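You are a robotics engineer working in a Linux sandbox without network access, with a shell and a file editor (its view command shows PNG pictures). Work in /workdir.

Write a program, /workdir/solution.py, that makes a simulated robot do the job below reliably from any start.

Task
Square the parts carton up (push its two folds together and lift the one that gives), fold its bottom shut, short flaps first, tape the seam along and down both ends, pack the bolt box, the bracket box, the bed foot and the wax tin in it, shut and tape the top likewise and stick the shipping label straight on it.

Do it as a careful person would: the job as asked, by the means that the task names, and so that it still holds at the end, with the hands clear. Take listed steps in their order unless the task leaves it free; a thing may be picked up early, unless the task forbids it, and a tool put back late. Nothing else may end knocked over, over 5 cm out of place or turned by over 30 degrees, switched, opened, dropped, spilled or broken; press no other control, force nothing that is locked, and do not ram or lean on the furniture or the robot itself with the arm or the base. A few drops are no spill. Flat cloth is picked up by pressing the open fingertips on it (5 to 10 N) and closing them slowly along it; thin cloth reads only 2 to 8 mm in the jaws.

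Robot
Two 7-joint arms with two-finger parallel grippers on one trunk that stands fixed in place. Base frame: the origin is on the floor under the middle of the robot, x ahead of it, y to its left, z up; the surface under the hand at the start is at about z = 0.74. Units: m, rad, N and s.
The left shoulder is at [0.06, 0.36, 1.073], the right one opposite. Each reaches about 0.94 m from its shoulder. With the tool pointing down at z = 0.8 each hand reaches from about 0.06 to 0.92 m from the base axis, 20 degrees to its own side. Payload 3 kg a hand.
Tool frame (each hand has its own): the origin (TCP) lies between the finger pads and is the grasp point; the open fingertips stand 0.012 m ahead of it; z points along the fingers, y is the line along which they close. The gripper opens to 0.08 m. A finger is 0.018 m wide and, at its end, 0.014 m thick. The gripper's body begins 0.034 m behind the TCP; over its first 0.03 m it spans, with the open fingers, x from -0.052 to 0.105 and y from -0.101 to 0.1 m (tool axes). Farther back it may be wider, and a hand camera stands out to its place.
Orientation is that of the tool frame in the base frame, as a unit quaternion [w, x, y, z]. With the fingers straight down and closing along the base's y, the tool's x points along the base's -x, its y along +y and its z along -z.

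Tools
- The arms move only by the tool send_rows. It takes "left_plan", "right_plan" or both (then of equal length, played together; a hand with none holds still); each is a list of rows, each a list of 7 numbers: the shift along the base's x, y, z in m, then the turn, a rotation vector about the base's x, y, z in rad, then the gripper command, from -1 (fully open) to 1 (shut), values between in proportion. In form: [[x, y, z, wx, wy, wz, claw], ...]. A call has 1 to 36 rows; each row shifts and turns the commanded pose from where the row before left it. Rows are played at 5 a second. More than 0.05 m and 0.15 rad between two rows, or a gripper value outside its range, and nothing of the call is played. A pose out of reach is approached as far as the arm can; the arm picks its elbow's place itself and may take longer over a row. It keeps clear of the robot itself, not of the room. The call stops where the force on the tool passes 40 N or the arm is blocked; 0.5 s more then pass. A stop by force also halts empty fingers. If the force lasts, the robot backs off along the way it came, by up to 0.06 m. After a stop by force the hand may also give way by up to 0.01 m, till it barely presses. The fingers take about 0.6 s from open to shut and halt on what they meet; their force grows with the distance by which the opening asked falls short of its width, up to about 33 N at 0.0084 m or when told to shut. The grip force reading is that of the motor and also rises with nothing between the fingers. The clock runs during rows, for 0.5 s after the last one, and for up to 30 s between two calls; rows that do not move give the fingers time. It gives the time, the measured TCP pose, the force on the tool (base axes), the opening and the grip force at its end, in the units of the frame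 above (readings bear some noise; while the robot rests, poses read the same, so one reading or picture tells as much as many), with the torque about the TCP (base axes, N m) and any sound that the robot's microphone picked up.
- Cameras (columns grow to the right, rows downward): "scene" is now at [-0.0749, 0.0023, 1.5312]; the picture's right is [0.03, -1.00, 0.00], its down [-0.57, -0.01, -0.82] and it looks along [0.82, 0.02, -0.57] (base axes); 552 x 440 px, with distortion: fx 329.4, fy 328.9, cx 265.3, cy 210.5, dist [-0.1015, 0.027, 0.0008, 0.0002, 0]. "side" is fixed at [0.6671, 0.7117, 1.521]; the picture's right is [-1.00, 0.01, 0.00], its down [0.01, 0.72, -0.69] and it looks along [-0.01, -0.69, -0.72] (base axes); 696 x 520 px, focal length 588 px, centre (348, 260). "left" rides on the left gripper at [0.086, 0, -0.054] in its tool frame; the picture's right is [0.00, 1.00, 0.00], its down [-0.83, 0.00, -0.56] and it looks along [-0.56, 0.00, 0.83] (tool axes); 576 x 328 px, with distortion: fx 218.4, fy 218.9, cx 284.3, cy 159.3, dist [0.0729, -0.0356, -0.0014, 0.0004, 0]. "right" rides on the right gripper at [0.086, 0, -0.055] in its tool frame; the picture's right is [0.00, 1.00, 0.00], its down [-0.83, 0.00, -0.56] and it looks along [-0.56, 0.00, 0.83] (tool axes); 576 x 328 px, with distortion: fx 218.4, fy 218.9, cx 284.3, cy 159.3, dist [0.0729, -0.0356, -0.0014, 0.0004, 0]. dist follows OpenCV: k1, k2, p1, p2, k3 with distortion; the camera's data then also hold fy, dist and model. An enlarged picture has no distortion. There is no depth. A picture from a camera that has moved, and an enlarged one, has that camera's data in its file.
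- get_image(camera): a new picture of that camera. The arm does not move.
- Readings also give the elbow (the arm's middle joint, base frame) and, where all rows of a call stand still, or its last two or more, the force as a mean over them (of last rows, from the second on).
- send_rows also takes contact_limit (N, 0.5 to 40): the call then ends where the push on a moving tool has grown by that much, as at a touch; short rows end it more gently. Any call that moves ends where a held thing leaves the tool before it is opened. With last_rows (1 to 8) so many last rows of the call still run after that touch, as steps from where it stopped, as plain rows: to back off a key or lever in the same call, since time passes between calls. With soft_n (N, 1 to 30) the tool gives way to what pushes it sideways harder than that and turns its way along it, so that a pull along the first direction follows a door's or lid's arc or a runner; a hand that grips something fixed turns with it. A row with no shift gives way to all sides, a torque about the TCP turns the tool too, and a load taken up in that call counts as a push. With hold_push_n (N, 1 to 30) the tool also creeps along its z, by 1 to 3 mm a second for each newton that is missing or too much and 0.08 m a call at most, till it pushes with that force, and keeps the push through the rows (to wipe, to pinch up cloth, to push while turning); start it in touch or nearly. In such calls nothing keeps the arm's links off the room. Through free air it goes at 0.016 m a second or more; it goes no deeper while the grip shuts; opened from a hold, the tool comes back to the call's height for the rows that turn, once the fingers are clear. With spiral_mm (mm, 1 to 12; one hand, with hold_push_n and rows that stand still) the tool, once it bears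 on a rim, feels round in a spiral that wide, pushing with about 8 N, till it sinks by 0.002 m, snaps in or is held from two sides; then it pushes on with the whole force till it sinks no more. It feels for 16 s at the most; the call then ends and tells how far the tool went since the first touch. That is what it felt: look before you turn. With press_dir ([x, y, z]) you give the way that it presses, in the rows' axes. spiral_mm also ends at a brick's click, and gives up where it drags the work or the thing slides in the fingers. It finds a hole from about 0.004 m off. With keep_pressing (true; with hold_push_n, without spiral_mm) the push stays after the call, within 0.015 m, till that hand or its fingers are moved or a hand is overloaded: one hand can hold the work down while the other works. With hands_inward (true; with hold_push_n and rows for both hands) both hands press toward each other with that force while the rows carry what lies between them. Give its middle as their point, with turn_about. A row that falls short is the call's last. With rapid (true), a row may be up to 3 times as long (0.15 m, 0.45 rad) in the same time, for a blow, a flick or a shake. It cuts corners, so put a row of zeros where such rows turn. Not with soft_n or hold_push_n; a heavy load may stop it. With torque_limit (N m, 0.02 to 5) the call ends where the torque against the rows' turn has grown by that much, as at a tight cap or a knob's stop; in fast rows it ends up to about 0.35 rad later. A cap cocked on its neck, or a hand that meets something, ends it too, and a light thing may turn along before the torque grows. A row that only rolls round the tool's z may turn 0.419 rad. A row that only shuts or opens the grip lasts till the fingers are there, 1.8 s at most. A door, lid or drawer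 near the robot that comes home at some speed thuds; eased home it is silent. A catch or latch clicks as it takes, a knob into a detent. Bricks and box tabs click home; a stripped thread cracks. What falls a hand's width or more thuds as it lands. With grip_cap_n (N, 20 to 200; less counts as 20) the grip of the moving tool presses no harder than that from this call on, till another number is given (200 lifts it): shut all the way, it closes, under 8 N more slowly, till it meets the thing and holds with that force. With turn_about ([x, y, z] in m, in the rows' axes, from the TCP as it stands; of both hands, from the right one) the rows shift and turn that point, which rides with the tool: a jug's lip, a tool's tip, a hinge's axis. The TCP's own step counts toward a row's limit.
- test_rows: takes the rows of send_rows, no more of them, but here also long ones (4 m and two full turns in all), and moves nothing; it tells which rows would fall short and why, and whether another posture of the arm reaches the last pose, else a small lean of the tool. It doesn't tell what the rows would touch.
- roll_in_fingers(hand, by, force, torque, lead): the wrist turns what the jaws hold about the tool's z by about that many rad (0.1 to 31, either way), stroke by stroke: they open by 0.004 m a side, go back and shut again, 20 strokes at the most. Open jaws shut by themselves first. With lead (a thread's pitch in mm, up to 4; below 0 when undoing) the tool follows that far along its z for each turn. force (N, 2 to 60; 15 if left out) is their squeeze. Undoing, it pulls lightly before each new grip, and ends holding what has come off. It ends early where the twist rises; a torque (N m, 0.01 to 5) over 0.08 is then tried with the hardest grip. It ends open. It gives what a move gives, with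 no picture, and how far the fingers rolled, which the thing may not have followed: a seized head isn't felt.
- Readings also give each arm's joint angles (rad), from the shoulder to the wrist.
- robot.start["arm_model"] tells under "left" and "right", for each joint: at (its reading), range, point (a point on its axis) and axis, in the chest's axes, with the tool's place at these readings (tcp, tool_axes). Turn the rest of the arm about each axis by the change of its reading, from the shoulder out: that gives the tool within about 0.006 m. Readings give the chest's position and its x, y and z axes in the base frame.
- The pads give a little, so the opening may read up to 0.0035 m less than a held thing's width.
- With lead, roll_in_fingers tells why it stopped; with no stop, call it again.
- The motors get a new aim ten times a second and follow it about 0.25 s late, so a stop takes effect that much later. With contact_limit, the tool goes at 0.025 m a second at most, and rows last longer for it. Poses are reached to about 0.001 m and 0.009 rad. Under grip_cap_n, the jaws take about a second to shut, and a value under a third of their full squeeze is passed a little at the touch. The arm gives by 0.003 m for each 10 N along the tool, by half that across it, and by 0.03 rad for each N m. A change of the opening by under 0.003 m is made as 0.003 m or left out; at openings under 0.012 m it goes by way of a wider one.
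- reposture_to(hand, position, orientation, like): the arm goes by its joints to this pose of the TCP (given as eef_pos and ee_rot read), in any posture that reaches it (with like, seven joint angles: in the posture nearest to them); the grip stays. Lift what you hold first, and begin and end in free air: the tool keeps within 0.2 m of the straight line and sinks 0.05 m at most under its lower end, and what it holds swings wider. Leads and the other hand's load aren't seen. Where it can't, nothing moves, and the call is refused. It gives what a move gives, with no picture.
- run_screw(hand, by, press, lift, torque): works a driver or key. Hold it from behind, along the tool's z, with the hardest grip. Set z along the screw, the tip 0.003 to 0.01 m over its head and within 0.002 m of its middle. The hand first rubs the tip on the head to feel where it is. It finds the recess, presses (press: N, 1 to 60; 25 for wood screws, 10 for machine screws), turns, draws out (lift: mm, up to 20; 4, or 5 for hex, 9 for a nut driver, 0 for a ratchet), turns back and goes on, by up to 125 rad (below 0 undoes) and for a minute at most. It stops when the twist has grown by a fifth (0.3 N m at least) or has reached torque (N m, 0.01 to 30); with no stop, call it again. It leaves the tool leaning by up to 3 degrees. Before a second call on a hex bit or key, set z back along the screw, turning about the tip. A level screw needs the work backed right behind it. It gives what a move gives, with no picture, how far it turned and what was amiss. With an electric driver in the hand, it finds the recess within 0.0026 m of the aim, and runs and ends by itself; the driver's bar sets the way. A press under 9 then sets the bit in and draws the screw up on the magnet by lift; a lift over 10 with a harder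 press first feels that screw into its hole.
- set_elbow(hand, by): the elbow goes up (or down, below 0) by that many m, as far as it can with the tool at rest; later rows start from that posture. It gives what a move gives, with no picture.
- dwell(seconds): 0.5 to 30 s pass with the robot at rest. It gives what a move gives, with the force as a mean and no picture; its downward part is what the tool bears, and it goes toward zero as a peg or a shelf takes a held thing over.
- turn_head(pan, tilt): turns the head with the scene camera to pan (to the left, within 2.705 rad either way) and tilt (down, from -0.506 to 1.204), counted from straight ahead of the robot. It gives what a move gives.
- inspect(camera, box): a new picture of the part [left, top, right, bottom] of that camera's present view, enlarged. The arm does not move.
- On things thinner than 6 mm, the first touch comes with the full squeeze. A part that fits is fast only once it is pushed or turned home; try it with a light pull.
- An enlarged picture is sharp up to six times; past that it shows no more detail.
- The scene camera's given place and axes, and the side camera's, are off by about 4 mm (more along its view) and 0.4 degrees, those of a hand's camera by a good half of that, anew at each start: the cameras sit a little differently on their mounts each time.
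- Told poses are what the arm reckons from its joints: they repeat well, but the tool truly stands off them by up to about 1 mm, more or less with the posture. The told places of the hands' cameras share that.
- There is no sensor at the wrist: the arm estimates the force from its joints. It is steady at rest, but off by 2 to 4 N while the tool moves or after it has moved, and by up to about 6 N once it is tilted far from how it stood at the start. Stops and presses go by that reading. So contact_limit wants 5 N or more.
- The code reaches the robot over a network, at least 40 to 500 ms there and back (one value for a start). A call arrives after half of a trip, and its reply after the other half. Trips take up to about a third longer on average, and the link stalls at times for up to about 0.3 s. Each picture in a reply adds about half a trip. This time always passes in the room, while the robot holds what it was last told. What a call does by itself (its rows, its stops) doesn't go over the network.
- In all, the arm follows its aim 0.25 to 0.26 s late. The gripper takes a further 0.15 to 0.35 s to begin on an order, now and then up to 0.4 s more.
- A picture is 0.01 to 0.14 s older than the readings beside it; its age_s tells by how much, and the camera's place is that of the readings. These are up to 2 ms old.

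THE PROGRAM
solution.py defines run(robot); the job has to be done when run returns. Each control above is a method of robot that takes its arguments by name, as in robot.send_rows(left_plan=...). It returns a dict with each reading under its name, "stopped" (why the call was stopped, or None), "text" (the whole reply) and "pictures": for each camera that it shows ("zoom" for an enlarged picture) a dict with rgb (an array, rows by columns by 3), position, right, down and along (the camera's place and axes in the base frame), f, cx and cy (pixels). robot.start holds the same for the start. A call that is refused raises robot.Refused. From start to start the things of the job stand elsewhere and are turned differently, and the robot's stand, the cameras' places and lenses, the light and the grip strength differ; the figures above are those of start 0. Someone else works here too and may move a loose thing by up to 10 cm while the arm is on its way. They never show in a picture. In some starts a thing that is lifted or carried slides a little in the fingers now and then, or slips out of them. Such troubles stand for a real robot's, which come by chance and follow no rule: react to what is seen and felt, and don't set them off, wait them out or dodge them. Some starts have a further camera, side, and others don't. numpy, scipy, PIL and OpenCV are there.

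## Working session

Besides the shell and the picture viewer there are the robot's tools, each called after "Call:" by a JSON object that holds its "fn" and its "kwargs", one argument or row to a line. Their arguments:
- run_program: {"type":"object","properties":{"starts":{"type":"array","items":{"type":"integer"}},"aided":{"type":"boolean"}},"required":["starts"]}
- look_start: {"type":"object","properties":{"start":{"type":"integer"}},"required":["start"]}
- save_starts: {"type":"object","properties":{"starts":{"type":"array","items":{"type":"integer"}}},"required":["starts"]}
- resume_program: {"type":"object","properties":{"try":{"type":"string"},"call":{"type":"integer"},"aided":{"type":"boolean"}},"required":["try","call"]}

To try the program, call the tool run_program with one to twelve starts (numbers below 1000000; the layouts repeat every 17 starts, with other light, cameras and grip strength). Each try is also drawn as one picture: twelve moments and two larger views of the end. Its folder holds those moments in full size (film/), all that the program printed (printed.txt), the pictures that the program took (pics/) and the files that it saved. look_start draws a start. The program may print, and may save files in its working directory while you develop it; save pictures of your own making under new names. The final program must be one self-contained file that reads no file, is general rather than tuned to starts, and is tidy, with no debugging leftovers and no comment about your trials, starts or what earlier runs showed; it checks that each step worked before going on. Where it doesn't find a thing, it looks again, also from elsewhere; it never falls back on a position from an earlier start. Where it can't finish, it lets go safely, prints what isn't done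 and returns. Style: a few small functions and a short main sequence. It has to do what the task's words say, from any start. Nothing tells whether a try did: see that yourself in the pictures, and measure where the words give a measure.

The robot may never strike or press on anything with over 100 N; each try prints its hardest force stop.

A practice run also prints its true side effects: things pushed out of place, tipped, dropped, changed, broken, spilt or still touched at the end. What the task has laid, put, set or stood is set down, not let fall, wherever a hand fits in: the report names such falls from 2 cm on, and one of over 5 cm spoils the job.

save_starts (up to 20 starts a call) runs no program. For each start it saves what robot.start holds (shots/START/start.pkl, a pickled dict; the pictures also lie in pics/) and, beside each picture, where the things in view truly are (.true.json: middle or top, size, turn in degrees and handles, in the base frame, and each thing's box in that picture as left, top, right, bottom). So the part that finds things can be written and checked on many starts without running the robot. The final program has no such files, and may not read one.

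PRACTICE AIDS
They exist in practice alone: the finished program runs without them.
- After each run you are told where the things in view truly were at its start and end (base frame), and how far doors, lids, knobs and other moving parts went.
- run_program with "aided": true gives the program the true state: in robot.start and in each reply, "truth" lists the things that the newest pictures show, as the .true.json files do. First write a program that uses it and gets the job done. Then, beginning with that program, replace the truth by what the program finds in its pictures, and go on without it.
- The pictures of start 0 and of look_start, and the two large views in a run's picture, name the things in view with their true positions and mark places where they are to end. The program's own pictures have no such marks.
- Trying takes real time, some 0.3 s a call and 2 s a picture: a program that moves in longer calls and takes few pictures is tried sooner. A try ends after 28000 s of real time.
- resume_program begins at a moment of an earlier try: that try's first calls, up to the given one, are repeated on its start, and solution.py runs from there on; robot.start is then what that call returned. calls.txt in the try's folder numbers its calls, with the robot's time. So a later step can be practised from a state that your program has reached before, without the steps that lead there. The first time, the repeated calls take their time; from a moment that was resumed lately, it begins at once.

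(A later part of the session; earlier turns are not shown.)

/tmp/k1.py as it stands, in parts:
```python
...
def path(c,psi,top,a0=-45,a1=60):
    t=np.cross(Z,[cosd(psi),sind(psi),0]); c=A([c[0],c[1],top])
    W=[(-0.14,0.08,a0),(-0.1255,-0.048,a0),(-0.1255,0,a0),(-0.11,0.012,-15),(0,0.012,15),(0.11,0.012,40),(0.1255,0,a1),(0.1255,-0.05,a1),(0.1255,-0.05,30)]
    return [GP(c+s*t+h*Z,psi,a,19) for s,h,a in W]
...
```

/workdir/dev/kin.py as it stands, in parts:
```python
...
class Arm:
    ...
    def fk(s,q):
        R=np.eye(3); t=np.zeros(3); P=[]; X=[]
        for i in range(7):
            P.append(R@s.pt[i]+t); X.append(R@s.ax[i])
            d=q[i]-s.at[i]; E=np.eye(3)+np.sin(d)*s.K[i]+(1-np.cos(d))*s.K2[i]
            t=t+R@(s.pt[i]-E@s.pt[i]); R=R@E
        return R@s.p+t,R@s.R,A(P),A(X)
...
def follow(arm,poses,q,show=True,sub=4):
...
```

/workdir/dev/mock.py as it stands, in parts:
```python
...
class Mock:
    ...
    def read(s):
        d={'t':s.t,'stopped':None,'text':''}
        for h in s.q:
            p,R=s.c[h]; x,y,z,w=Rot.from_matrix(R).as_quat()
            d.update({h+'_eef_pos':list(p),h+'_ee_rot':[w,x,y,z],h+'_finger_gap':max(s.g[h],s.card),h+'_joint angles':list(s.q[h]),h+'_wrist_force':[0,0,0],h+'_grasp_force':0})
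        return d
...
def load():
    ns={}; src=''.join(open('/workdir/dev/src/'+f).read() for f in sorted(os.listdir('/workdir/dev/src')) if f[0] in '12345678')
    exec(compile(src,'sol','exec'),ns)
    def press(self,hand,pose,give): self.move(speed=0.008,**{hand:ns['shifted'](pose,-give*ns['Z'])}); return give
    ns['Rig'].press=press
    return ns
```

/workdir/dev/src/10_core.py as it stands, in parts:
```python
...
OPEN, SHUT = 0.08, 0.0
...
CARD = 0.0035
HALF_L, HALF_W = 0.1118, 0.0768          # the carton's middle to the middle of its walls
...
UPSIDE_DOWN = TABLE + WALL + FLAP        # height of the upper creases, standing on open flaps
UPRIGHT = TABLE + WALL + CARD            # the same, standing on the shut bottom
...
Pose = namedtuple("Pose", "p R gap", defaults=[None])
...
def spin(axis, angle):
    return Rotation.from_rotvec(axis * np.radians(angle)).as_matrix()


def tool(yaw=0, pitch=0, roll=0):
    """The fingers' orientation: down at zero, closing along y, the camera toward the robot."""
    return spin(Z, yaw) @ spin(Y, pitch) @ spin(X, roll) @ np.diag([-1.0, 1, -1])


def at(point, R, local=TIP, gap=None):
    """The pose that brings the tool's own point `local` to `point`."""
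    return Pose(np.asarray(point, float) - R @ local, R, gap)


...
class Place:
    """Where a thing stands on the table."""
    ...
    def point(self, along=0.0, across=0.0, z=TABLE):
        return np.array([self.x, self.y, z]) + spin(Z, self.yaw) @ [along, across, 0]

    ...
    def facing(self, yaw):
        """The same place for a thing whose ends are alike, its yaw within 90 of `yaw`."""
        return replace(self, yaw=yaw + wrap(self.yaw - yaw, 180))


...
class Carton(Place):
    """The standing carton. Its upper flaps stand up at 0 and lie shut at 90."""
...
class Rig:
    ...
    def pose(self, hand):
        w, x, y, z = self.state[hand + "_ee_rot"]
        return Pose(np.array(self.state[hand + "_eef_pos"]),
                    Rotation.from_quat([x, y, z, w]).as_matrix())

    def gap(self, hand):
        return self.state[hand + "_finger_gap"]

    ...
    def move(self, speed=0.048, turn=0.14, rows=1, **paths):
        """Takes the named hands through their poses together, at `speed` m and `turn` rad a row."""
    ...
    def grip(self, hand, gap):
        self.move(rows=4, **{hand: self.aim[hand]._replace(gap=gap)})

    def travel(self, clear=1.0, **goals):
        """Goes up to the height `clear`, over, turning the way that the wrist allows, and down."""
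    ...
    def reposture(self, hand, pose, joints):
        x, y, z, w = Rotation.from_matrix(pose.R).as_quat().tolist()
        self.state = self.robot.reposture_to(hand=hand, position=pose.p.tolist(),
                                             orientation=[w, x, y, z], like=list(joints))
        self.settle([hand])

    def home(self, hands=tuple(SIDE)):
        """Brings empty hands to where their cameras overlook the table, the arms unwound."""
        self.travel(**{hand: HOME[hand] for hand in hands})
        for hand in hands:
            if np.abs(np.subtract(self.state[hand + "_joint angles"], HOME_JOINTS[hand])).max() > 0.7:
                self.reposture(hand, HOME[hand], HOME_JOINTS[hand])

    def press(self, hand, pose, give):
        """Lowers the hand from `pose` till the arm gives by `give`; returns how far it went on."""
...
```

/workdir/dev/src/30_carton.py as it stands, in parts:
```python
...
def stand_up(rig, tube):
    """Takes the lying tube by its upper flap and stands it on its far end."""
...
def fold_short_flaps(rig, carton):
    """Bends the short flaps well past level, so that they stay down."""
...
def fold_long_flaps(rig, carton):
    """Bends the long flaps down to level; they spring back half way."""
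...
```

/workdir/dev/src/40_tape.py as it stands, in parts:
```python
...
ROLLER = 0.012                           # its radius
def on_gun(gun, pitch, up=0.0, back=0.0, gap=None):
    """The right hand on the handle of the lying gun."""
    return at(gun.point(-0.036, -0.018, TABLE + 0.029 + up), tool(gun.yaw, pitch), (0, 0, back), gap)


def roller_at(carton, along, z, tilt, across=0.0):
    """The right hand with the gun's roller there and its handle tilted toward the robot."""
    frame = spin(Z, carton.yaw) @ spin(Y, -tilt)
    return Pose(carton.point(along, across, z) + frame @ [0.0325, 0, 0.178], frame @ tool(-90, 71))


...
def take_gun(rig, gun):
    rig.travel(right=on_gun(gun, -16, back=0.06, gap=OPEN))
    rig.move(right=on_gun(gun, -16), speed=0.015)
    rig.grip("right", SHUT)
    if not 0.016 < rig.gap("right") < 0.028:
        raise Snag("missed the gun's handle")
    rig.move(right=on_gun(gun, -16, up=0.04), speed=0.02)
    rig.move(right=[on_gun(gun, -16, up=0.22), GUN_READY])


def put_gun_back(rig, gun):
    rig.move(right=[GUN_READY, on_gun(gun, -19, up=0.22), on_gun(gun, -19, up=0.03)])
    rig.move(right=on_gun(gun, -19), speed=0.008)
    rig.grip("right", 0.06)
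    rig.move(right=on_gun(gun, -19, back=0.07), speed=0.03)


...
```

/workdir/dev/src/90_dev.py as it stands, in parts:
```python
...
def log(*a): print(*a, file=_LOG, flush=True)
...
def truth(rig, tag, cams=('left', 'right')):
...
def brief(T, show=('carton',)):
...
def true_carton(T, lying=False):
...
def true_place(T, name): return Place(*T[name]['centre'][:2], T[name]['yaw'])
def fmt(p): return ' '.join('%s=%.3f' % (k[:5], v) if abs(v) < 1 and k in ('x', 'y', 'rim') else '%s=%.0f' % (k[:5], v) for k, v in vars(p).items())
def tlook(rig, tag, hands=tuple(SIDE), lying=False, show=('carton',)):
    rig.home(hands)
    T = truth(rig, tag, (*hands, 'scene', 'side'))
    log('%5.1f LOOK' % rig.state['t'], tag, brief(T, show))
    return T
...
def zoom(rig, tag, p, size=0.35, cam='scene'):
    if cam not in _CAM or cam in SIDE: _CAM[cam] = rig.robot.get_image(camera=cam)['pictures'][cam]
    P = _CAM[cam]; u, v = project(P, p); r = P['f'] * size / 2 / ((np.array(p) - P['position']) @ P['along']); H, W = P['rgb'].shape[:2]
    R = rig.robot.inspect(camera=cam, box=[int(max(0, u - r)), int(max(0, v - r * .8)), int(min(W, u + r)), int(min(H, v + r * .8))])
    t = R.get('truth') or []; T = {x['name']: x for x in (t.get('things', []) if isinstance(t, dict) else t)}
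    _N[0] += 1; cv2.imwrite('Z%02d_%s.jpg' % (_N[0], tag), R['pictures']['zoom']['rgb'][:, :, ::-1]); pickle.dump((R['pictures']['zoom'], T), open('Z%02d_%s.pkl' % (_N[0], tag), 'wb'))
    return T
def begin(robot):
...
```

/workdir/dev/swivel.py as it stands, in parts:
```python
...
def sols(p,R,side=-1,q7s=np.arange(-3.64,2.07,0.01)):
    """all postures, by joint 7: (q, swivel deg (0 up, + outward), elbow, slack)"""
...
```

```bash
cd /workdir/dev; python3 - <<'E'
s=open('src/40_tape.py').read()
s=s.replace("tool(gun.yaw, pitch), (0, 0, back), gap)","tool(gun.yaw + 180, pitch), (0, 0, back), gap)")
s=s.replace("frame @ tool(-90, 71))","frame @ tool(90, -64))").replace("gun, -16","gun, 23").replace("gun, -19","gun, 26")
open('src/40_tape.py','w').write(s)
E
cat > /tmp/w/sw4.py <<'E'
import sys,warnings; warnings.simplefilter('ignore'); sys.path.insert(0,'/workdir/dev')
import mock,kin; globals().update(mock.load()); import swivel
np.set_printoptions(precision=2,suppress=True,linewidth=200)
print(tool(90,-64),tool(-90,64)@spin(Z,180))
def best(P,sw): return min([s for s in swivel.sols(P.p,P.R) if s[3]>0.02 and s[0][5]>0],key=lambda s:abs(s[1]-sw))
for rim in (UPSIDE_DOWN,UPRIGHT):
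    c=Carton(0.675,0.04,-45,rim)
    for a,h,t in ((0.15,0.06,-45),(0.14,-0.058,-50)):
        print(best(roller_at(c,a,rim+h,t),80))
for y in(-0.171,-0.371): print(best(on_gun(Place(0.764,y,10),23,0.15),0),best(on_gun(Place(0.764,y,10),23,0.15),60),sep='\n')
E
python3 /tmp/w/sw4.py; sed -n 25,40p ../runs/032_start14/calls.txt
cat > t1.py <<'E'
def main(robot):
    rig = begin(robot)
    T = tlook(rig, 'tube'); c = true_carton(T, True); log(fmt(c))
    stand_up(rig, c)
    T = tlook(rig, 'stood'); c = true_carton(T).facing(-45); log(fmt(c))
    fold_short_flaps(rig, c)
    T = tlook(rig, 'short'); c = true_carton(T).facing(-45); log(fmt(c))
    fold_long_flaps(rig, c)
    T = tlook(rig, 'long'); c = true_carton(T).facing(-45); log(fmt(c))
    gun = true_place(T, 'red tape gun')
    rig.travel(right=on_gun(gun, 23, back=0.06, gap=OPEN)); log(rig.state['right_joint angles'])
    rig.move(right=on_gun(gun, 23), speed=0.015)
    rig.grip("right", SHUT); log(brief(truth(rig, 'g', ('side',)), ('gun',)))
    rig.move(right=on_gun(gun, 23, up=0.04), speed=0.02); log(brief(truth(rig, 'g', ('side',)), ('gun',)))
    rig.move(right=on_gun(gun, 23, up=0.2)); log(brief(truth(rig, 'g', ('side',)), ('gun',)), rig.pose('right').p)
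    zoom(rig, 'gun', rig.pose('right').p, 0.4, 'side')
E
./mk t1.py
```

```text
[[-0.   -1.    0.  ]
 [-0.44  0.    0.9 ]
 [-0.9   0.   -0.44]] [[ 0.   -1.   -0.  ]
 [-0.44 -0.    0.9 ]
 [-0.9  -0.   -0.44]]
(array([-0.63,  1.42,  1.47,  1.25, -0.36,  0.57, -0.29]), np.float64(80.36492895773341), array([ 0.36, -0.48,  1.11]), np.float64(0.30562046261835696))
(array([-0.6 ,  1.55,  1.37,  1.23, -0.17,  0.51, -0.52]), np.float64(80.17827375764055), array([ 0.37, -0.47,  1.06]), np.float64(0.17456961489816258))
(array([-0.62,  1.49,  1.41,  1.27, -0.3 ,  0.51, -0.42]), np.float64(80.03412694669753), array([ 0.36, -0.48,  1.08]), np.float64(0.23650342981194572))
(array([-0.55,  1.63,  1.31,  1.15, -0.06,  0.52, -0.68]), np.float64(79.73890952317872), array([ 0.37, -0.46,  1.03]), np.float64(0.09781381935355893))
(array([ 0.23,  0.48,  0.  ,  1.96, -0.09,  0.3 , -3.  ]), np.float64(0.09812180882021945), array([ 0.27, -0.31,  1.32]), np.float64(0.6479999999999864))
(array([-0.81,  1.07,  1.26,  1.84, -1.46,  0.89, -2.28]), np.float64(56.71977484189721), array([ 0.32, -0.52,  1.2 ]), np.float64(0.6585195604995102))
(array([-0.04,  0.44, -0.  ,  2.02,  0.29,  0.3 , -3.62]), np.float64(-0.11018207637086308), array([ 0.27, -0.37,  1.32]), np.float64(0.02799999999999958))
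(array([-1.19,  1.1 ,  1.3 ,  1.92, -1.4 ,  0.82, -2.62]), np.float64(58.88803403862916), array([ 0.24, -0.6 ,  1.2 ]), np.float64(0.6317564093207595))
25 48.8 s send_rows
26 51.7 s send_rows
27 54.5 s dwell
28 54.9 s get_image
29 58.3 s send_rows
30 62.0 s send_rows
31 62.3 s get_image
32 62.9 s get_image
33 63.4 s get_image
34 63.9 s get_image
35 68.0 s reposture_to
36 69.9 s send_rows
37 72.1 s send_rows
38 76.9 s send_rows
39 78.5 s send_rows
40 80.8 s send_rows
```

```bash
cd /workdir/dev; python3 - <<'E'
s=open('t1.py').read()
s=s.replace("rig.travel(right=on_gun(gun, 23, back=0.06, gap=OPEN)); log","rig.reposture('right', on_gun(gun, 23, up=0.2), [-1.0, 1.1, 1.3, 1.9, -1.4, 0.85, -2.4]); log(rig.state['right_joint angles'])\n    rig.move(right=on_gun(gun, 23, back=0.06, gap=OPEN)); log")
open('t1.py','w').write(s)
E
./mk t1.py
```

```text
(no output)
```

Call:
{"fn": "resume_program", "kwargs": {
  "try": "032_start14",
  "call": 30,
  "aided": true
}}

```text
start 14: the program ran to its end; ended at 144 s after 48 calls; force stops 0; side effects: pk gun is still touched; picture: runs/033_start14/film.png
truly, at the start (base frame, m): parts carton middle [0.715, 0.095, 0.742], turned -90.0 degrees; bolt box middle [0.91, 0.174, 0.756], turned -165.0 degrees; parts carton inside top [0.67, 0.095, 0.818], turned -90.0 degrees; bracket box middle [0.879, -0.418, 0.757], turned 89.0 degrees; bed foot middle [0.792, 0.47, 0.758], turned 39.0 degrees; wax tin middle [0.799, -0.483, 0.752], turned 31.0 degrees; shipping label middle [0.856, 0.33, 0.815], turned -90.0 degrees; parts carton right bottom flap middle [0.63, -0.09, 0.744], turned to -0.0 degrees (shut 90.0, open 0.0); parts carton back bottom flap middle [0.626, -0.055, 0.751], turned to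 0.0 degrees (shut 90.0, open 0.0); parts carton right wall middle [0.715, -0.09, 0.744], turned to 2.0 degrees (shut 90.0, open 0.0); parts carton back wall middle [0.715, -0.055, 0.751], turned to 178.0 degrees (shut 90.0, open 0.0); parts carton left bottom flap middle [0.63, 0.13, 0.748], turned to 0.0 degrees (shut 90.0, open 0.0); red tape gun middle [0.764, -0.271, 0.769], turned 10.0 degrees; parts carton front bottom flap middle [0.626, 0.095, 0.742], turned to 0.0 degrees (shut 90.0, open 0.0); parts carton left wall middle [0.715, 0.13, 0.748], turned to 2.0 degrees (shut 90.0, open 0.0); parts carton back top flap middle [0.804, -0.055, 0.751], turned to 0.0 degrees (shut 90.0, open 0.0)
truly, at the end (base frame, m): parts carton middle [0.617, -0.005, 0.866], turned -48.0 degrees; bolt box middle [0.91, 0.174, 0.756], turned -165.0 degrees; parts carton inside top [0.674, 0.047, 0.911], turned -48.0 degrees; bracket box middle [0.879, -0.418, 0.757], turned 89.0 degrees; bed foot middle [0.792, 0.47, 0.758], turned 39.0 degrees; wax tin middle [0.799, -0.483, 0.752], turned 31.0 degrees; shipping label middle [0.856, 0.33, 0.815], turned -90.0 degrees; red tape gun middle [0.764, -0.272, 0.966], turned 10.0 degrees; parts carton right wall middle [0.751, -0.038, 0.866], turned to 87.4 degrees (shut 90.0, open 0.0); parts carton left bottom flap middle [0.625, 0.098, 0.912], turned to 91.9 degrees (shut 90.0, open 0.0); parts carton right bottom flap middle [0.727, -0.009, 0.909], turned to 96.9 degrees (shut 90.0, open 0.0); parts carton left wall middle [0.601, 0.128, 0.866], turned to 87.4 degrees (shut 90.0, open 0.0); parts carton back bottom flap middle [0.714, 0.075, 0.943], turned to 48.1 degrees (shut 90.0, open 0.0); parts carton right top flap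 middle [0.751, -0.039, 0.782], turned to -0.0 degrees (shut 90.0, open 0.0); parts carton front bottom flap middle [0.637, 0.014, 0.944], turned to 45.3 degrees (shut 90.0, open 0.0); parts carton back wall middle [0.735, 0.094, 0.866], turned to 92.6 degrees (shut 90.0, open 0.0)
truly, parts that move: parts carton right bottom flap turns from 90 (shut) to 0 (open) degrees: -0 at the start, -0 to 166.8 on the way, 96.9 at the end; parts carton back bottom flap turns from 90 (shut) to 0 (open) degrees: 0 at the start, -2.3 to 86.3 on the way, 48.1 at the end; parts carton right wall turns from 90 (shut) to 0 (open) degrees: 2 at the start, 2 to 135.1 on the way, 87.4 at the end; parts carton back wall turns from 90 (shut) to 0 (open) degrees: 178 at the start, 45 to 178 on the way, 92.6 at the end; parts carton left bottom flap turns from 90 (shut) to 0 (open) degrees: 0 at the start, 0 to 157.9 on the way, 91.9 at the end; parts carton front bottom flap turns from 90 (shut) to 0 (open) degrees: 0 at the start, -1.5 to 82.2 on the way, 45.3 at the end; parts carton left wall turns from 90 (shut) to 0 (open) degrees: 2 at the start, 2 to 135.1 on the way, 87.4 at the end; parts carton back top flap turns from 90 (shut) to 0 (open) degrees: 0 at the start, 0 to 1.1 on the way, 0.7 at the end
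```

```bash
cd /workdir/dev; ./lg
```

```text
07:29:25
 63.6 LOOK tube :0.615,0.091,0.742 y-90 t0 bB=0 bT=0 bW=92 lB=-0 lT=0 lW=88 rB=0 rT=-0 rW=88
x=0.615 y=0.088 yaw=90 rim=0.844 long_=0 short=0 skew=-2
 repost left [-0.2 -0.1 0.3 2.1 0. 1.1 0.1] 6.1s
 73.8 pinch_card/gr l F1,-4,-3 e-0,1,-0 g3.4
 82.6 stand_up/gr l F2,-1,-3 e-0,1,-0 g49.9
 86.5 LOOK stood :0.614,-0.007,0.866 y-45 t90 bB=-0 bW=95 fB=0 lB=-0 lT=0 lW=85 rB=0 rW=85
x=0.673 y=0.043 yaw=-45 rim=0.918 long_=0 short=0 skew=-5
 96.2 bend_flaps/bo r F-4,3,0 e-1,3,-0 g80.0
 held :0.611,-0.002,0.867 y-46 t90 bB=-2 bW=96 fB=-2 lB=158 lT=0 lW=84 rB=167 rT=-0 rW=84
104.5 LOOK short :0.615,-0.007,0.866 y-48 t90 bB=-1 bW=93 fB=-1 lB=103 lT=0 lW=87 rB=104 rW=87
x=0.674 y=0.042 yaw=-48 rim=0.918 long_=-1 short=103 skew=-3
115.3 bend_flaps/bo l F-4,-5,4 e-0,-3,4 g79.8 r F4,2,9 e3,1,8 g80.0
 held :0.617,-0.005,0.866 y-48 t90 bB=86 bT=1 bW=93 fB=82 fT=1 lB=92 lW=87 rB=97 rW=87
125.4 LOOK long :0.617,-0.005,0.866 y-48 t90 bB=48 bW=93 fB=45 lB=92 lT=0 lW=87 rB=97 rW=87
x=0.676 y=0.044 yaw=-48 rim=0.918 long_=47 short=94 skew=-3
 repost right [0.4 -0.1 -0.2 2.1 -0. 1.1 0.3] 7.0s
[-1.063, 1.037, 1.382, 1.911, -1.367, 0.911, -2.471]
[-0.995, 1.162, 1.134, 1.946, -1.644, 0.73, -2.307]
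138.3 main/gr r F0,-1,0 e-0,-0,-0 g22.1
red tape gun:0.764,-0.272,0.769 y10 t0
red tape gun:0.764,-0.272,0.806 y10 t4
142.6 main r F1,0,-5 e-0,-1,-1 g22.1
red tape gun:0.764,-0.272,0.966 y10 t4 [0.732 -0.296 0.968]
```

```bash
cd /workdir/dev; sed -i 's/frame @ tool(90, -64))/frame @ tool(90, -63))/' src/40_tape.py; tail -12 ../runs/033_start14/calls.txt; cat > t2.py <<'E'
def J(rig, tag=''): log('      J', tag, np.round(rig.state['right_joint angles'], 2), 'ez%.2f' % rig.state['right_elbow'][2], 'tq', np.round(rig.state['right_wrist_torque'], 1), 'F', np.round(rig.state['right_wrist_force']), 'g%.1f' % (rig.gap('right') * 1e3))
def main(robot):
    rig = begin(robot)
    carton = Carton(0.676, 0.044, -48, UPSIDE_DOWN)
    def roller(along, height, tilt): return roller_at(carton, along, carton.rim + height, tilt)
    def on_both_flaps(height): return at(carton.point(-0.075, 0, carton.rim + height), tool(carton.yaw, -12), gap=0.062)
    def on_edge(height, outward=0.0): return at(carton.point(0, HALF_W - 0.02 + outward, carton.rim + height), tool(carton.yaw - 90, -30), gap=OPEN)
    edge, down = HALF_L + CARD / 2, -0.058
    wall = edge + ROLLER - 0.007
    rig.travel(left=on_both_flaps(0.08))
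    rig.move(left=on_both_flaps(0.004), speed=0.014)
    rig.press("left", on_both_flaps(0.002), 0.012); log(brief(truth(rig, 'h', ('side',))))
    rig.reposture('right', roller(wall + 0.04, 0.03, -45), [-0.62, 1.45, 1.41, 1.27, -0.3, 0.51, -0.42]); J(rig); log(brief(truth(rig, 'h', ('side',)), ('gun',)))
    rig.move(right=roller(wall + 0.02, down, -50)); J(rig)
    for w in ((wall, down, -50), (wall, -0.006, -50), (edge + 0.003, 0.003, -40), (edge - 0.004, 0.007, -22), (edge - 0.015, 0.007, -5)):
        rig.move(right=roller(*w), speed=0.007, turn=0.08); J(rig, w)
    top = ROLLER - rig.press("right", roller(edge - 0.015, ROLLER, -5), 0.0055); log(top)
    rig.move(right=roller(0.04, top, -5), speed=0.01); J(rig); log(brief(truth(rig, 'h', ('side',))))
    zoom(rig, 'a', carton.point(0.08, 0, 0.92), 0.3, 'side')
E
./mk t2.py
```

```text
67 127.4 s get_image
68 132.4 s reposture_to
69 134.2 s send_rows
70 135.9 s send_rows
71 138.3 s send_rows
72 138.7 s get_image
73 140.3 s send_rows
74 140.7 s get_image
75 142.6 s send_rows
76 143.0 s get_image
77 143.5 s get_image
78 144.0 s inspect
```

Call:
{"fn": "resume_program", "kwargs": {
  "try": "033_start14",
  "call": 75,
  "aided": true
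}}

```text
start 14: the program ran to its end; ended at 152 s after 5 calls; force stops 0; side effects: pk carton back bottom is still touched; pk carton front bottom is still touched; pk gun is still touched; picture: runs/034_start14/film.png
truly, at the start (base frame, m): parts carton middle [0.715, 0.095, 0.742], turned -90.0 degrees; bolt box middle [0.91, 0.174, 0.756], turned -165.0 degrees; parts carton inside top [0.67, 0.095, 0.818], turned -90.0 degrees; bracket box middle [0.879, -0.418, 0.757], turned 89.0 degrees; bed foot middle [0.792, 0.47, 0.758], turned 39.0 degrees; wax tin middle [0.799, -0.483, 0.752], turned 31.0 degrees; shipping label middle [0.856, 0.33, 0.815], turned -90.0 degrees; parts carton right bottom flap middle [0.63, -0.09, 0.744], turned to -0.0 degrees (shut 90.0, open 0.0); parts carton back bottom flap middle [0.626, -0.055, 0.751], turned to 0.0 degrees (shut 90.0, open 0.0); parts carton right wall middle [0.715, -0.09, 0.744], turned to 2.0 degrees (shut 90.0, open 0.0); parts carton back wall middle [0.715, -0.055, 0.751], turned to 178.0 degrees (shut 90.0, open 0.0); parts carton left bottom flap middle [0.63, 0.13, 0.748], turned to 0.0 degrees (shut 90.0, open 0.0); red tape gun middle [0.764, -0.271, 0.769], turned 10.0 degrees; parts carton front bottom flap middle [0.626, 0.095, 0.742], turned to 0.0 degrees (shut 90.0, open 0.0); parts carton left wall middle [0.715, 0.13, 0.748], turned to 2.0 degrees (shut 90.0, open 0.0); parts carton back top flap middle [0.804, -0.055, 0.751], turned to 0.0 degrees (shut 90.0, open 0.0)
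truly, at the end (base frame, m): parts carton middle [0.617, -0.004, 0.866], turned -48.0 degrees; bolt box middle [0.91, 0.174, 0.756], turned -165.0 degrees; parts carton inside top [0.674, 0.047, 0.911], turned -48.0 degrees; bracket box middle [0.879, -0.418, 0.757], turned 89.0 degrees; bed foot middle [0.792, 0.47, 0.758], turned 39.0 degrees; wax tin middle [0.799, -0.483, 0.752], turned 31.0 degrees; shipping label middle [0.856, 0.33, 0.815], turned -90.0 degrees; parts carton left bottom flap middle [0.626, 0.099, 0.912], turned to 91.9 degrees (shut 90.0, open 0.0); red tape gun middle [0.765, -0.272, 0.967], turned 10.0 degrees; parts carton left wall middle [0.602, 0.128, 0.866], turned to 87.4 degrees (shut 90.0, open 0.0); parts carton front bottom flap middle [0.646, 0.022, 0.917], turned to 90.4 degrees (shut 90.0, open 0.0); parts carton back bottom flap middle [0.707, 0.068, 0.917], turned to 90.5 degrees (shut 90.0, open 0.0); parts carton back wall middle [0.736, 0.094, 0.866], turned to 92.6 degrees (shut 90.0, open 0.0); parts carton right bottom flap middle [0.727, -0.009, 0.909], turned to 96.9 degrees (shut 90.0, open 0.0); parts carton left top flap middle [0.602, 0.128, 0.781], turned to 0.0 degrees (shut 90.0, open 0.0); parts carton front top flap middle [0.618, -0.004, 0.778], turned to 0.5 degrees (shut 90.0, open 0.0)
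truly, parts that move: parts carton right bottom flap turns from 90 (shut) to 0 (open) degrees: -0 at the start, -0 to 166.8 on the way, 96.9 at the end; parts carton back bottom flap turns from 90 (shut) to 0 (open) degrees: 0 at the start, -2.3 to 90.5 on the way, 90.5 at the end; parts carton right wall turns from 90 (shut) to 0 (open) degrees: 2 at the start, 2 to 87.9 on the way, 87.4 at the end; parts carton back wall turns from 90 (shut) to 0 (open) degrees: 178 at the start, 92.1 to 178 on the way, 92.6 at the end; parts carton left bottom flap turns from 90 (shut) to 0 (open) degrees: 0 at the start, 0 to 157.9 on the way, 91.9 at the end; parts carton front bottom flap turns from 90 (shut) to 0 (open) degrees: 0 at the start, -1.5 to 90.4 on the way, 90.4 at the end; parts carton left wall turns from 90 (shut) to 0 (open) degrees: 2 at the start, 2 to 87.9 on the way, 87.4 at the end; parts carton back top flap turns from 90 (shut) to 0 (open) degrees: 0 at the start, 0 to 1.1 on the way, 0.7 at the end
```

```bash
cd /workdir/dev; ./lg; ls ../runs/034_start14
```

```text
07:33:43
149.2 main l F2,1,8 e1,-1,5 g61.0
150.4 main/pr l F-4,3,22 e2,-1,12 g60.2
:0.617,-0.004,0.866 y-48 t90 bB=90 bW=93 fB=90 fT=0 lB=92 lT=0 lW=87 rB=97
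EXC Refused('it found no way there; nothing moved') [('main', 589), ('_rep2', 498), ('reposture', 190), ('call', 67), ('_answer', 53)]
L01_h.pkl
L01_h_side.jpg
calls.txt
film
film.png
log.txt
pics
printed.txt
solution.py
```

```bash
cd /workdir/dev; cat > /tmp/w/sw5.py <<'E'
import sys,warnings; warnings.simplefilter('ignore'); sys.path.insert(0,'/workdir/dev')
import mock,kin; globals().update(mock.load()); import swivel
np.set_printoptions(precision=2,suppress=True,linewidth=200)
arm=kin.load(0)['right']
def best(P,sw): return min([s for s in swivel.sols(P.p,P.R) if s[3]>0.02 and s[0][5]>0],key=lambda s:abs(s[1]-sw))
c=Carton(0.676,0.044,-48,UPSIDE_DOWN)
a=best(on_gun(Place(0.764,-0.271,10),23,0.2),60); P=roller_at(c,0.1586,c.rim+0.03,-45); b=best(P,80); print(a,b,P.p,sep='\n')
for s in np.linspace(0,1,7):
    p,R,_,_=arm.fk(a[0]+(b[0]-a[0])*s); fr=R@tool(90,-63).T; print(p,'roller',p-fr@[0.0325,0,0.178],'handle end',p+fr@[0,0,0.117],R[:,2])
E
python3 /tmp/w/sw5.py; cat ../runs/034_start14/printed.txt | tail -5
```

```text
(array([-1.07,  1.07,  1.4 ,  1.91, -1.39,  0.94, -2.47]), np.float64(60.33697175568607), array([ 0.27, -0.57,  1.21]), np.float64(0.6604244195003759))
(array([-0.68,  1.44,  1.45,  1.33, -0.39,  0.49, -0.28]), np.float64(79.82851077428823), array([ 0.36, -0.49,  1.1 ]), np.float64(0.2845376951312577))
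[ 0.88 -0.18  1.05]
[ 0.73 -0.29  0.97] roller [ 0.91 -0.3   0.96] handle end [ 0.62 -0.32  0.98] [ 0.38  0.07 -0.92]
[ 0.75 -0.26  0.99] roller [ 0.92 -0.32  0.95] handle end [ 0.64 -0.24  1.01] [ 0.36  0.26 -0.89]
[ 0.78 -0.23  1.01] roller [ 0.9  -0.32  0.91] handle end [ 0.68 -0.18  1.06] [ 0.35  0.45 -0.82]
[ 0.8  -0.21  1.03] roller [ 0.86 -0.29  0.88] handle end [ 0.74 -0.15  1.12] [ 0.35  0.6  -0.72]
[ 0.83 -0.19  1.04] roller [ 0.82 -0.22  0.87] handle end [ 0.81 -0.16  1.16] [ 0.36  0.72 -0.59]
[ 0.85 -0.18  1.05] roller [ 0.79 -0.14  0.89] handle end [ 0.88 -0.2   1.17] [ 0.4   0.8  -0.45]
[ 0.88 -0.18  1.05] roller [ 0.78 -0.07  0.95] handle end [ 0.94 -0.25  1.13] [ 0.45  0.83 -0.32]
```

```bash
cd /workdir/dev; python3 - <<'E'
s=open('t2.py').read()
s=s.replace("""    rig.reposture('right', roller(wall + 0.04, 0.03, -45), [-0.62, 1.45, 1.41, 1.27, -0.3, 0.51, -0.42]); J(rig); log""","""    a, b = rig.aim['right'], roller(wall + 0.04, 0.03, -45); w = Rotation.from_matrix(b.R @ a.R.T).as_rotvec()
    log(robot.test_rows(right_plan=[[*map(float, b.p - a.p), *map(float, w), 1]])['text']); J(rig)
    for s in (0.33, 0.67, 1):
        rig.move(right=Pose(a.p + (b.p - a.p) * s, Rotation.from_rotvec(w * s).as_matrix() @ a.R)); J(rig)
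    rig.state = robot.set_elbow(hand='right', by=1.1 - rig.state['right_elbow'][2]); J(rig); log""")
open('t2.py','w').write(s)
E
./mk t2.py
```

```text
(no output)
```

Call:
{"fn": "resume_program", "kwargs": {
  "try": "033_start14",
  "call": 75,
  "aided": true
}}

```text
start 14: the program ran to its end; ended at 158 s after 8 calls; force stops 0; side effects: pk carton back bottom is still touched; pk carton front bottom is still touched; pk gun is still touched; picture: runs/035_start14/film.png
truly, at the start (base frame, m): parts carton middle [0.715, 0.095, 0.742], turned -90.0 degrees; bolt box middle [0.91, 0.174, 0.756], turned -165.0 degrees; parts carton inside top [0.67, 0.095, 0.818], turned -90.0 degrees; bracket box middle [0.879, -0.418, 0.757], turned 89.0 degrees; bed foot middle [0.792, 0.47, 0.758], turned 39.0 degrees; wax tin middle [0.799, -0.483, 0.752], turned 31.0 degrees; shipping label middle [0.856, 0.33, 0.815], turned -90.0 degrees; parts carton right bottom flap middle [0.63, -0.09, 0.744], turned to -0.0 degrees (shut 90.0, open 0.0); parts carton back bottom flap middle [0.626, -0.055, 0.751], turned to 0.0 degrees (shut 90.0, open 0.0); parts carton right wall middle [0.715, -0.09, 0.744], turned to 2.0 degrees (shut 90.0, open 0.0); parts carton back wall middle [0.715, -0.055, 0.751], turned to 178.0 degrees (shut 90.0, open 0.0); parts carton left bottom flap middle [0.63, 0.13, 0.748], turned to 0.0 degrees (shut 90.0, open 0.0); red tape gun middle [0.764, -0.271, 0.769], turned 10.0 degrees; parts carton front bottom flap middle [0.626, 0.095, 0.742], turned to 0.0 degrees (shut 90.0, open 0.0); parts carton left wall middle [0.715, 0.13, 0.748], turned to 2.0 degrees (shut 90.0, open 0.0); parts carton back top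 flap middle [0.804, -0.055, 0.751], turned to 0.0 degrees (shut 90.0, open 0.0)
truly, at the end (base frame, m): parts carton middle [0.617, -0.004, 0.866], turned -48.0 degrees; bolt box middle [0.91, 0.174, 0.756], turned -165.0 degrees; parts carton inside top [0.674, 0.047, 0.911], turned -48.0 degrees; bracket box middle [0.879, -0.418, 0.757], turned 89.0 degrees; bed foot middle [0.792, 0.47, 0.758], turned 39.0 degrees; wax tin middle [0.799, -0.483, 0.752], turned 31.0 degrees; shipping label middle [0.856, 0.33, 0.815], turned -90.0 degrees; parts carton left bottom flap middle [0.626, 0.099, 0.912], turned to 91.9 degrees (shut 90.0, open 0.0); red tape gun middle [0.839, -0.182, 1.005], turned 111.0 degrees; parts carton left wall middle [0.602, 0.128, 0.866], turned to 87.4 degrees (shut 90.0, open 0.0); parts carton front bottom flap middle [0.646, 0.022, 0.917], turned to 90.4 degrees (shut 90.0, open 0.0); parts carton back bottom flap middle [0.707, 0.069, 0.917], turned to 90.5 degrees (shut 90.0, open 0.0); parts carton back wall middle [0.736, 0.094, 0.866], turned to 92.6 degrees (shut 90.0, open 0.0); parts carton right bottom flap middle [0.727, -0.009, 0.909], turned to 96.9 degrees (shut 90.0, open 0.0); parts carton left top flap middle [0.602, 0.128, 0.781], turned to 0.0 degrees (shut 90.0, open 0.0); parts carton front top flap middle [0.618, -0.004, 0.778], turned to 0.4 degrees (shut 90.0, open 0.0)
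truly, parts that move: parts carton right bottom flap turns from 90 (shut) to 0 (open) degrees: -0 at the start, -0 to 96.9 on the way, 96.9 at the end; parts carton back bottom flap turns from 90 (shut) to 0 (open) degrees: 0 at the start, 0 to 90.5 on the way, 90.5 at the end; parts carton right wall turns from 90 (shut) to 0 (open) degrees: 2 at the start, 2 to 87.4 on the way, 87.4 at the end; parts carton back wall turns from 90 (shut) to 0 (open) degrees: 178 at the start, 92.6 to 178 on the way, 92.6 at the end; parts carton left bottom flap turns from 90 (shut) to 0 (open) degrees: 0 at the start, 0 to 91.9 on the way, 91.9 at the end; parts carton front bottom flap turns from 90 (shut) to 0 (open) degrees: 0 at the start, 0 to 90.4 on the way, 90.4 at the end; parts carton left wall turns from 90 (shut) to 0 (open) degrees: 2 at the start, 2 to 87.4 on the way, 87.4 at the end; parts carton back top flap turns from 90 (shut) to 0 (open) degrees: 0 at the start, 0 to 0 on the way, 0 at the end
```

```bash
cd /workdir/dev; ./lg 300
```

```text
07:36:06
149.2 main l F2,1,8 e1,-1,5 g61.0
150.4 main/pr l F-4,3,22 e2,-1,12 g60.2
:0.617,-0.004,0.866 y-48 t90 bB=90 bW=93 fB=90 fT=0 lB=92 lT=0 lW=87 rB=97
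right hand would fall short: row 1 (row 1: joint 5, 6 at its end (1 is at the shoulder); short by 0.042 m and 0.611 rad; another posture of the arm reaches the last pose)
 J [-1.06 1.03 1.38 1.91 -1.35 0.91 -2.48] ez1.22 tq [-0.1 0.2 0.] F [0. 0. -4.] g22.1
 J [-0.97 1.03 1.26 1.85 -1.95 0.53 -2.89] ez1.21 tq [-0.2 0.4 0.2] F [2. -1. -3.] g22.1
 J [-0.65 1.09 0.98 1.33 -2.37 -0.16 -3.33] ez1.18 tq [-0.3 -0. 0.2] F [2. -1. -3.] g22.1
 SNAG main 592 a hand fell short of its aim
158.3 main right hand out of reach, approached as far as the arm can: row 4 (row 4: joint 5, 6 at its end (1 is
EXC Snag('a hand fell short of its aim') [('main', 592), ('_logged', 477), ('move', 163)]
```

```bash
cd /workdir/dev; cat > /tmp/w/sw6.py <<'E'
import sys,warnings; warnings.simplefilter('ignore'); sys.path.insert(0,'/workdir/dev')
import mock,kin; globals().update(mock.load()); import swivel
np.set_printoptions(precision=2,suppress=True,linewidth=200)
arm=kin.load(0)['right']
def sw_of(q):
    P=arm.fk(q)[2]; E=P[3]-P[0]; u=P[5]-P[0]; u/=np.linalg.norm(u); up=Z-u[2]*u; up/=np.linalg.norm(up); return np.degrees(np.arctan2(E@-np.cross(up,u),E@up)),P[3][2]
def best(P,sw,q0=None): 
    S=[s for s in swivel.sols(P.p,P.R) if s[3]>0.02 and s[0][5]>0 and (q0 is None or abs(s[0][6]-q0[6])<2.5)]
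    return min(S,key=lambda s:abs(s[1]-sw))[0]
def go(q,path):
    for q,e in kin.follow(arm,[(P.p,P.R) for P in path],q,show=False): print('  ',q,'%.3f sw %.0f ez %.2f'%(e,*sw_of(q)))
    return q
q0=np.array([-1.06,1.03,1.38,1.91,-1.35,0.91,-2.48])
c=Carton(0.676,0.044,-48,UPSIDE_DOWN); a=Pose(*arm.fk(q0)[:2]); b=roller_at(c,0.1586,c.rim+0.03,-45); w=Rotation.from_matrix(b.R@a.R.T).as_rotvec()
go(q0,[Pose(a.p+(b.p-a.p)*s,Rotation.from_rotvec(w*s).as_matrix()@a.R) for s in (.33,.67)])
for th,rim in ((-45,UPSIDE_DOWN),(-45,UPRIGHT)):
    c=Carton(0.676,0.044,th,rim); print(rim)
    RD=roller_at(Place(0.76,-0.24,-25),0,0.88,15)
    q=go(q0,[RD]); q=best(RD,80,q); print('set',q,sw_of(q))
    q=go(q,[roller_at(c,a,rim+h,t) for a,h,t in ((0.16,0.03,-45),(0.12,-0.058,-50),(0.12,0,-50),(0.11,0.007,-22),(0.1,0.01,-5),(0.04,0.01,-5),(-0.11,0.01,-5),(-0.135,0.01,10),(-0.135,0,70),(-0.12,-0.058,70),(-0.12,-0.058,25))])
E
python3 /tmp/w/sw6.py
```

```text
   [-0.97  1.03  1.27  1.85 -1.93  0.53 -2.9 ] 0.000 sw 55 ez 1.21
   [-0.68  1.11  0.99  1.39 -2.16 -0.14 -3.57] 0.000 sw 48 ez 1.17
0.9179999999999999
   [-1.14  1.25  1.45  1.99 -0.65  0.29 -1.03] 0.000 sw 71 ez 1.16
set [-1.14  1.41  1.51  1.96 -0.95  0.39 -0.85] (np.float64(80.24029877437985), np.float64(1.1182629547745293))
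   [-0.6   1.51  1.51  1.18 -0.45  0.62 -0.29] 0.000 sw 85 ez 1.09
   [-0.63  1.66  1.47  1.29 -0.45  0.51 -0.35] 0.000 sw 89 ez 1.04
   [-0.64  1.57  1.49  1.31 -0.44  0.52 -0.27] 0.000 sw 87 ez 1.07
   [-0.67  1.23  1.33  1.6  -0.68  0.24 -0.16] 0.000 sw 66 ez 1.16
   [-0.58  0.9   1.12  1.73 -0.81  0.02  0.01] 0.000 sw 45 ez 1.24
   [-0.47  0.73  0.98  1.83 -0.8  -0.11  0.17] 0.000 sw 34 ez 1.28
   [ 0.16  0.39  0.44  2.03 -0.47 -0.33  0.29] 0.000 sw 9 ez 1.34
   [ 1.01  0.32 -0.23  2.08  0.15 -0.36 -0.23] 0.000 sw -4 ez 1.35
   [ 2.17  1.59 -1.35  1.85  1.16 -0.06 -0.77] 0.000 sw -84 ez 1.05
   [ 2.13  1.66 -1.28  1.82  1.2  -0.12 -0.73] 0.000 sw -86 ez 1.02
   [ 1.36  0.55 -0.49  2.06  0.43 -0.51 -0.48] 0.000 sw -14 ez 1.30
0.8444999999999999
   [-1.14  1.25  1.45  1.99 -0.65  0.29 -1.03] 0.000 sw 71 ez 1.16
set [-1.14  1.41  1.51  1.96 -0.95  0.39 -0.85] (np.float64(80.24029877437985), np.float64(1.1182629547745293))
   [-0.59  1.61  1.49  1.17 -0.47  0.58 -0.39] 0.000 sw 88 ez 1.05
   [-0.58  1.7   1.38  1.22 -0.27  0.49 -0.56] 0.000 sw 86 ez 1.02
   [-0.61  1.6   1.39  1.29 -0.27  0.48 -0.47] 0.000 sw 83 ez 1.05
   [-0.63  1.25  1.22  1.63 -0.47  0.11 -0.39] 0.000 sw 63 ez 1.15
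   [-0.48  0.92  0.98  1.79 -0.52 -0.14 -0.28] 0.000 sw 41 ez 1.23
   [-0.35  0.79  0.86  1.89 -0.44 -0.27 -0.2 ] 0.000 sw 33 ez 1.26
   [ 0.1   0.56  0.59  2.07 -0.1  -0.46 -0.18] 0.000 sw 17 ez 1.31
   [ 0.65  0.47  0.22  2.07  0.35 -0.53 -0.53] 0.000 sw 6 ez 1.32
   [ 2.16  1.7  -1.3   1.86  0.92 -0.1  -0.42] 0.000 sw -88 ez 1.01
   [ 2.11  1.7  -1.47  1.81 -0.97 -0.1   1.43] 0.000 sw -93 ez 1.02
   [ 1.62  0.87 -0.91  2.05 -0.   -0.55  0.25] 0.007 sw -38 ez 1.24
```

```bash
cd /workdir/dev; python3 - <<'E'
s=open('/tmp/w/sw6.py').read()
s=s[:s.index("c=Carton(0.676,0.044,-48")]+'''
def setz(q,z):
    P=Pose(*arm.fk(q)[:2]); S=[s for s in swivel.sols(P.p,P.R) if s[3]>0.02 and s[0][5]*q[5]>0 and 0<s[1]<120 and abs(s[0][6]-q[6])<2.5]
    q=min(S,key=lambda s:abs(s[2][2]-z))[0]; print(' set',q,'sw %.0f ez %.2f'%sw_of(q)); return q
for th,rim in ((-45,UPSIDE_DOWN),(-45,UPRIGHT),(-49,UPRIGHT),(-41,UPRIGHT)):
    c=Carton(0.676,0.044,th,rim); print(th,rim)
    RD=roller_at(Place(0.76,-0.24,-25),0,0.88,15)
    q=go(q0,[RD])
    for w in ((0.16,0.03,-45),(0.12,-0.058,-50),(0.12,0,-50),(0.115,0.004,-32),1.09,(0.11,0.007,-15),1.09,(0.09,0.01,-5),1.12,(0.04,0.01,-5),(-0.11,0.01,-5),(-0.135,0.01,10),(-0.135,0,70),(-0.12,-0.058,70),(-0.12,-0.058,25)):
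        q=setz(q,w) if isinstance(w,float) else go(q,[roller_at(c,w[0],rim+w[1],w[2])])
'''
open('/tmp/w/sw6.py','w').write(s)
E
python3 /tmp/w/sw6.py
```

```text
-45 0.9179999999999999
   [-1.14  1.25  1.45  1.99 -0.65  0.29 -1.03] 0.000 sw 71 ez 1.16
   [-0.58  1.38  1.37  1.2  -0.17  0.58 -0.43] 0.000 sw 74 ez 1.12
   [-0.61  1.53  1.35  1.3  -0.16  0.47 -0.5 ] 0.000 sw 79 ez 1.07
   [-0.62  1.44  1.37  1.33 -0.15  0.49 -0.43] 0.000 sw 76 ez 1.10
   [-0.65  1.24  1.31  1.53 -0.27  0.29 -0.42] 0.000 sw 66 ez 1.16
 set [-0.69  1.5   1.51  1.47 -0.87  0.43 -0.08] sw 85 ez 1.09
   [-0.69  1.26  1.38  1.61 -1.06  0.26  0.07] 0.000 sw 69 ez 1.15
 set [-0.7   1.53  1.6   1.57 -1.44  0.48  0.19] sw 89 ez 1.09
   [-0.7   1.39  1.53  1.66 -1.65  0.43  0.38] 0.000 sw 81 ez 1.13
 set [-0.7   1.39  1.54  1.66 -1.65  0.43  0.38] sw 81 ez 1.13
   [-0.69  1.34  1.52  1.73 -1.77  0.43  0.58] 0.000 sw 78 ez 1.14
   [-0.59  1.25  1.55  1.88 -2.09  0.55  1.05] 0.000 sw 74 ez 1.17
   [-0.48  1.11  1.55  1.93 -2.2   0.73  1.1 ] 0.000 sw 66 ez 1.21
   [ 0.16  0.87  1.14  1.94 -2.48  1.36  0.85] 0.000 sw 44 ez 1.25
   [ 0.19  0.95  1.05  1.94 -2.57  1.38  0.92] 0.000 sw 45 ez 1.22
   [-0.35  1.    1.38  1.97 -2.41  0.84  1.21] 0.000 sw 56 ez 1.23
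-45 0.8444999999999999
   [-1.14  1.25  1.45  1.99 -0.65  0.29 -1.03] 0.000 sw 71 ez 1.16
   [-0.58  1.49  1.35  1.19 -0.18  0.54 -0.52] 0.000 sw 77 ez 1.08
   [-0.57  1.66  1.34  1.22 -0.17  0.48 -0.61] 0.000 sw 83 ez 1.03
   [-0.6   1.56  1.35  1.29 -0.16  0.47 -0.53] 0.000 sw 80 ez 1.06
   [-0.63  1.36  1.27  1.53 -0.28  0.24 -0.51] 0.000 sw 69 ez 1.12
 set [-0.66  1.46  1.34  1.5  -0.56  0.28 -0.34] sw 76 ez 1.09
   [-0.61  1.18  1.16  1.67 -0.68  0.04 -0.22] 0.000 sw 58 ez 1.16
 set [-0.68  1.46  1.38  1.58 -1.32  0.27  0.14] sw 78 ez 1.09
   [-0.63  1.24  1.24  1.63 -1.61  0.15  0.49] 0.000 sw 63 ez 1.15
 set [-0.67  1.35  1.34  1.64 -1.7   0.25  0.47] sw 72 ez 1.12
   [-0.65  1.31  1.34  1.7  -1.9   0.26  0.73] 0.000 sw 70 ez 1.14
   [-0.56  1.3   1.44  1.87 -2.29  0.49  1.19] 0.000 sw 73 ez 1.15
   [-0.45  1.17  1.45  1.95 -2.39  0.72  1.22] 0.000 sw 67 ez 1.19
   [ 0.22  1.    1.05  1.92 -2.59  1.42  0.92] 0.000 sw 47 ez 1.21
   [ 0.25  1.08  0.97  1.89 -2.68  1.43  0.98] 0.000 sw 48 ez 1.18
   [-0.29  1.09  1.28  1.97 -2.57  0.86  1.31] 0.000 sw 58 ez 1.20
-49 0.8444999999999999
   [-1.14  1.25  1.45  1.99 -0.65  0.29 -1.03] 0.000 sw 71 ez 1.16
   [-0.67  1.46  1.33  1.37 -0.19  0.4  -0.48] 0.000 sw 76 ez 1.09
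   [-0.66  1.64  1.32  1.38 -0.19  0.34 -0.58] 0.000 sw 82 ez 1.03
   [-0.68  1.54  1.33  1.44 -0.17  0.34 -0.49] 0.000 sw 79 ez 1.06
   [-0.68  1.3   1.24  1.63 -0.27  0.12 -0.46] 0.000 sw 66 ez 1.13
 set [-0.71  1.45  1.32  1.59 -0.75  0.19 -0.14] sw 75 ez 1.09
   [-0.61  1.1   1.08  1.7  -0.87 -0.05  0.05] 0.000 sw 52 ez 1.18
 set [-0.63  1.16  1.12  1.67 -1.07 -0.    0.2 ] sw 56 ez 1.17
   [-0.3   0.78  0.65  1.72 -1.09 -0.28  0.5 ] 0.000 sw 25 ez 1.25
 set [-0.55  1.02  1.03  1.61 -1.78 -0.01  0.91] sw 47 ez 1.20
   [-0.56  1.04  1.13  1.66 -2.06  0.1   1.18] 0.000 sw 51 ez 1.20
   [-0.49  1.06  1.31  1.84 -2.33  0.42  1.48] 0.000 sw 58 ez 1.21
   [-0.35  0.93  1.3   1.9  -2.33  0.64  1.45] 0.000 sw 51 ez 1.24
   [ 0.38  0.93  0.9   1.8  -2.45  1.38  0.97] 0.000 sw 39 ez 1.22
   [ 0.41  1.02  0.83  1.78 -2.52  1.4   1.03] 0.000 sw 40 ez 1.19
   [-0.14  0.9   1.12  1.91 -2.47  0.83  1.47] 0.000 sw 45 ez 1.24
-41 0.8444999999999999
   [-1.14  1.25  1.45  1.99 -0.65  0.29 -1.03] 0.000 sw 71 ez 1.16
   [-0.45  1.52  1.36  0.95 -0.18  0.71 -0.56] 0.000 sw 78 ez 1.07
   [-0.46  1.67  1.36  1.02 -0.16  0.64 -0.64] 0.000 sw 83 ez 1.02
   [-0.5   1.58  1.36  1.1  -0.15  0.62 -0.56] 0.000 sw 80 ez 1.05
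   [-0.58  1.4   1.3   1.41 -0.28  0.36 -0.57] 0.000 sw 72 ez 1.10
 set [-0.59  1.46  1.35  1.4  -0.43  0.38 -0.48] sw 76 ez 1.09
   [-0.59  1.24  1.22  1.61 -0.57  0.14 -0.4 ] 0.000 sw 62 ez 1.15
 set [-0.64  1.47  1.39  1.54 -1.11  0.3  -0.09] sw 79 ez 1.09
   [-0.61  1.24  1.23  1.63 -1.32  0.13  0.18] 0.000 sw 63 ez 1.15
 set [-0.64  1.34  1.32  1.62 -1.46  0.21  0.22] sw 71 ez 1.12
   [-0.6   1.23  1.25  1.67 -1.65  0.15  0.52] 0.000 sw 64 ez 1.15
   [-0.54  1.19  1.35  1.84 -2.22  0.33  1.19] 0.000 sw 65 ez 1.17
   [-0.46  1.07  1.39  1.95 -2.37  0.57  1.26] 0.000 sw 60 ez 1.21
   [ 0.19  0.91  1.03  2.01 -2.6   1.36  0.98] 0.000 sw 43 ez 1.23
   [ 0.23  1.    0.94  1.98 -2.69  1.38  1.04] 0.000 sw 44 ez 1.20
   [-0.3   1.    1.23  1.99 -2.59  0.75  1.37] 0.000 sw 53 ez 1.22
```

```bash
cd /workdir/dev; python3 - <<'E'
s=open('src/10_core.py').read()
s=s.replace('''    def home(self''','''    def lower_elbow(self, hand, height):
        excess = self.state[hand + "_elbow"][2] - height
        if excess > 0.01:
            self.state = self.robot.set_elbow(hand=hand, by=-float(excess))

    def home(self''')
open('src/10_core.py','w').write(s)
s=open('t2.py').read()
s=s[:s.index("    a, b = rig.aim")]+'''    rig.move(right=roller_at(Place(0.76, -0.24, -25), 0, 0.88, 15)); J(rig)
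    rig.move(right=roller(wall + 0.04, 0.03, -45)); J(rig); log(brief(truth(rig, 'h', ('side',)), ('gun',)))
    rig.lower_elbow('right', carton.rim + 0.19); J(rig)
    rig.move(right=roller(wall + 0.02, down, -50)); J(rig)
    for w in ((wall, down, -50), (wall, -0.006, -50)):
        rig.move(right=roller(*w), speed=0.007, turn=0.08); J(rig, w)
    for w in ((edge + 0.003, 0.003, -34), (edge - 0.004, 0.007, -19), (edge - 0.015, 0.007, -5)):
        rig.move(right=roller(*w), speed=0.007, turn=0.08); J(rig, w)
        rig.lower_elbow('right', carton.rim + 0.19); J(rig, (rig.pose('right').p - rig.aim['right'].p) * 1e3)
    top = ROLLER - rig.press("right", roller(edge - 0.015, ROLLER, -5), 0.0055); log(top)
    rig.move(right=roller(0.04, top, -5), speed=0.01); J(rig); log(brief(truth(rig, 'h', ('side',))))
    zoom(rig, 'a', carton.point(0.08, 0, 0.92), 0.3, 'side')
'''
open('t2.py','w').write(s)
E
./mk t2.py
```

```text
(no output)
```

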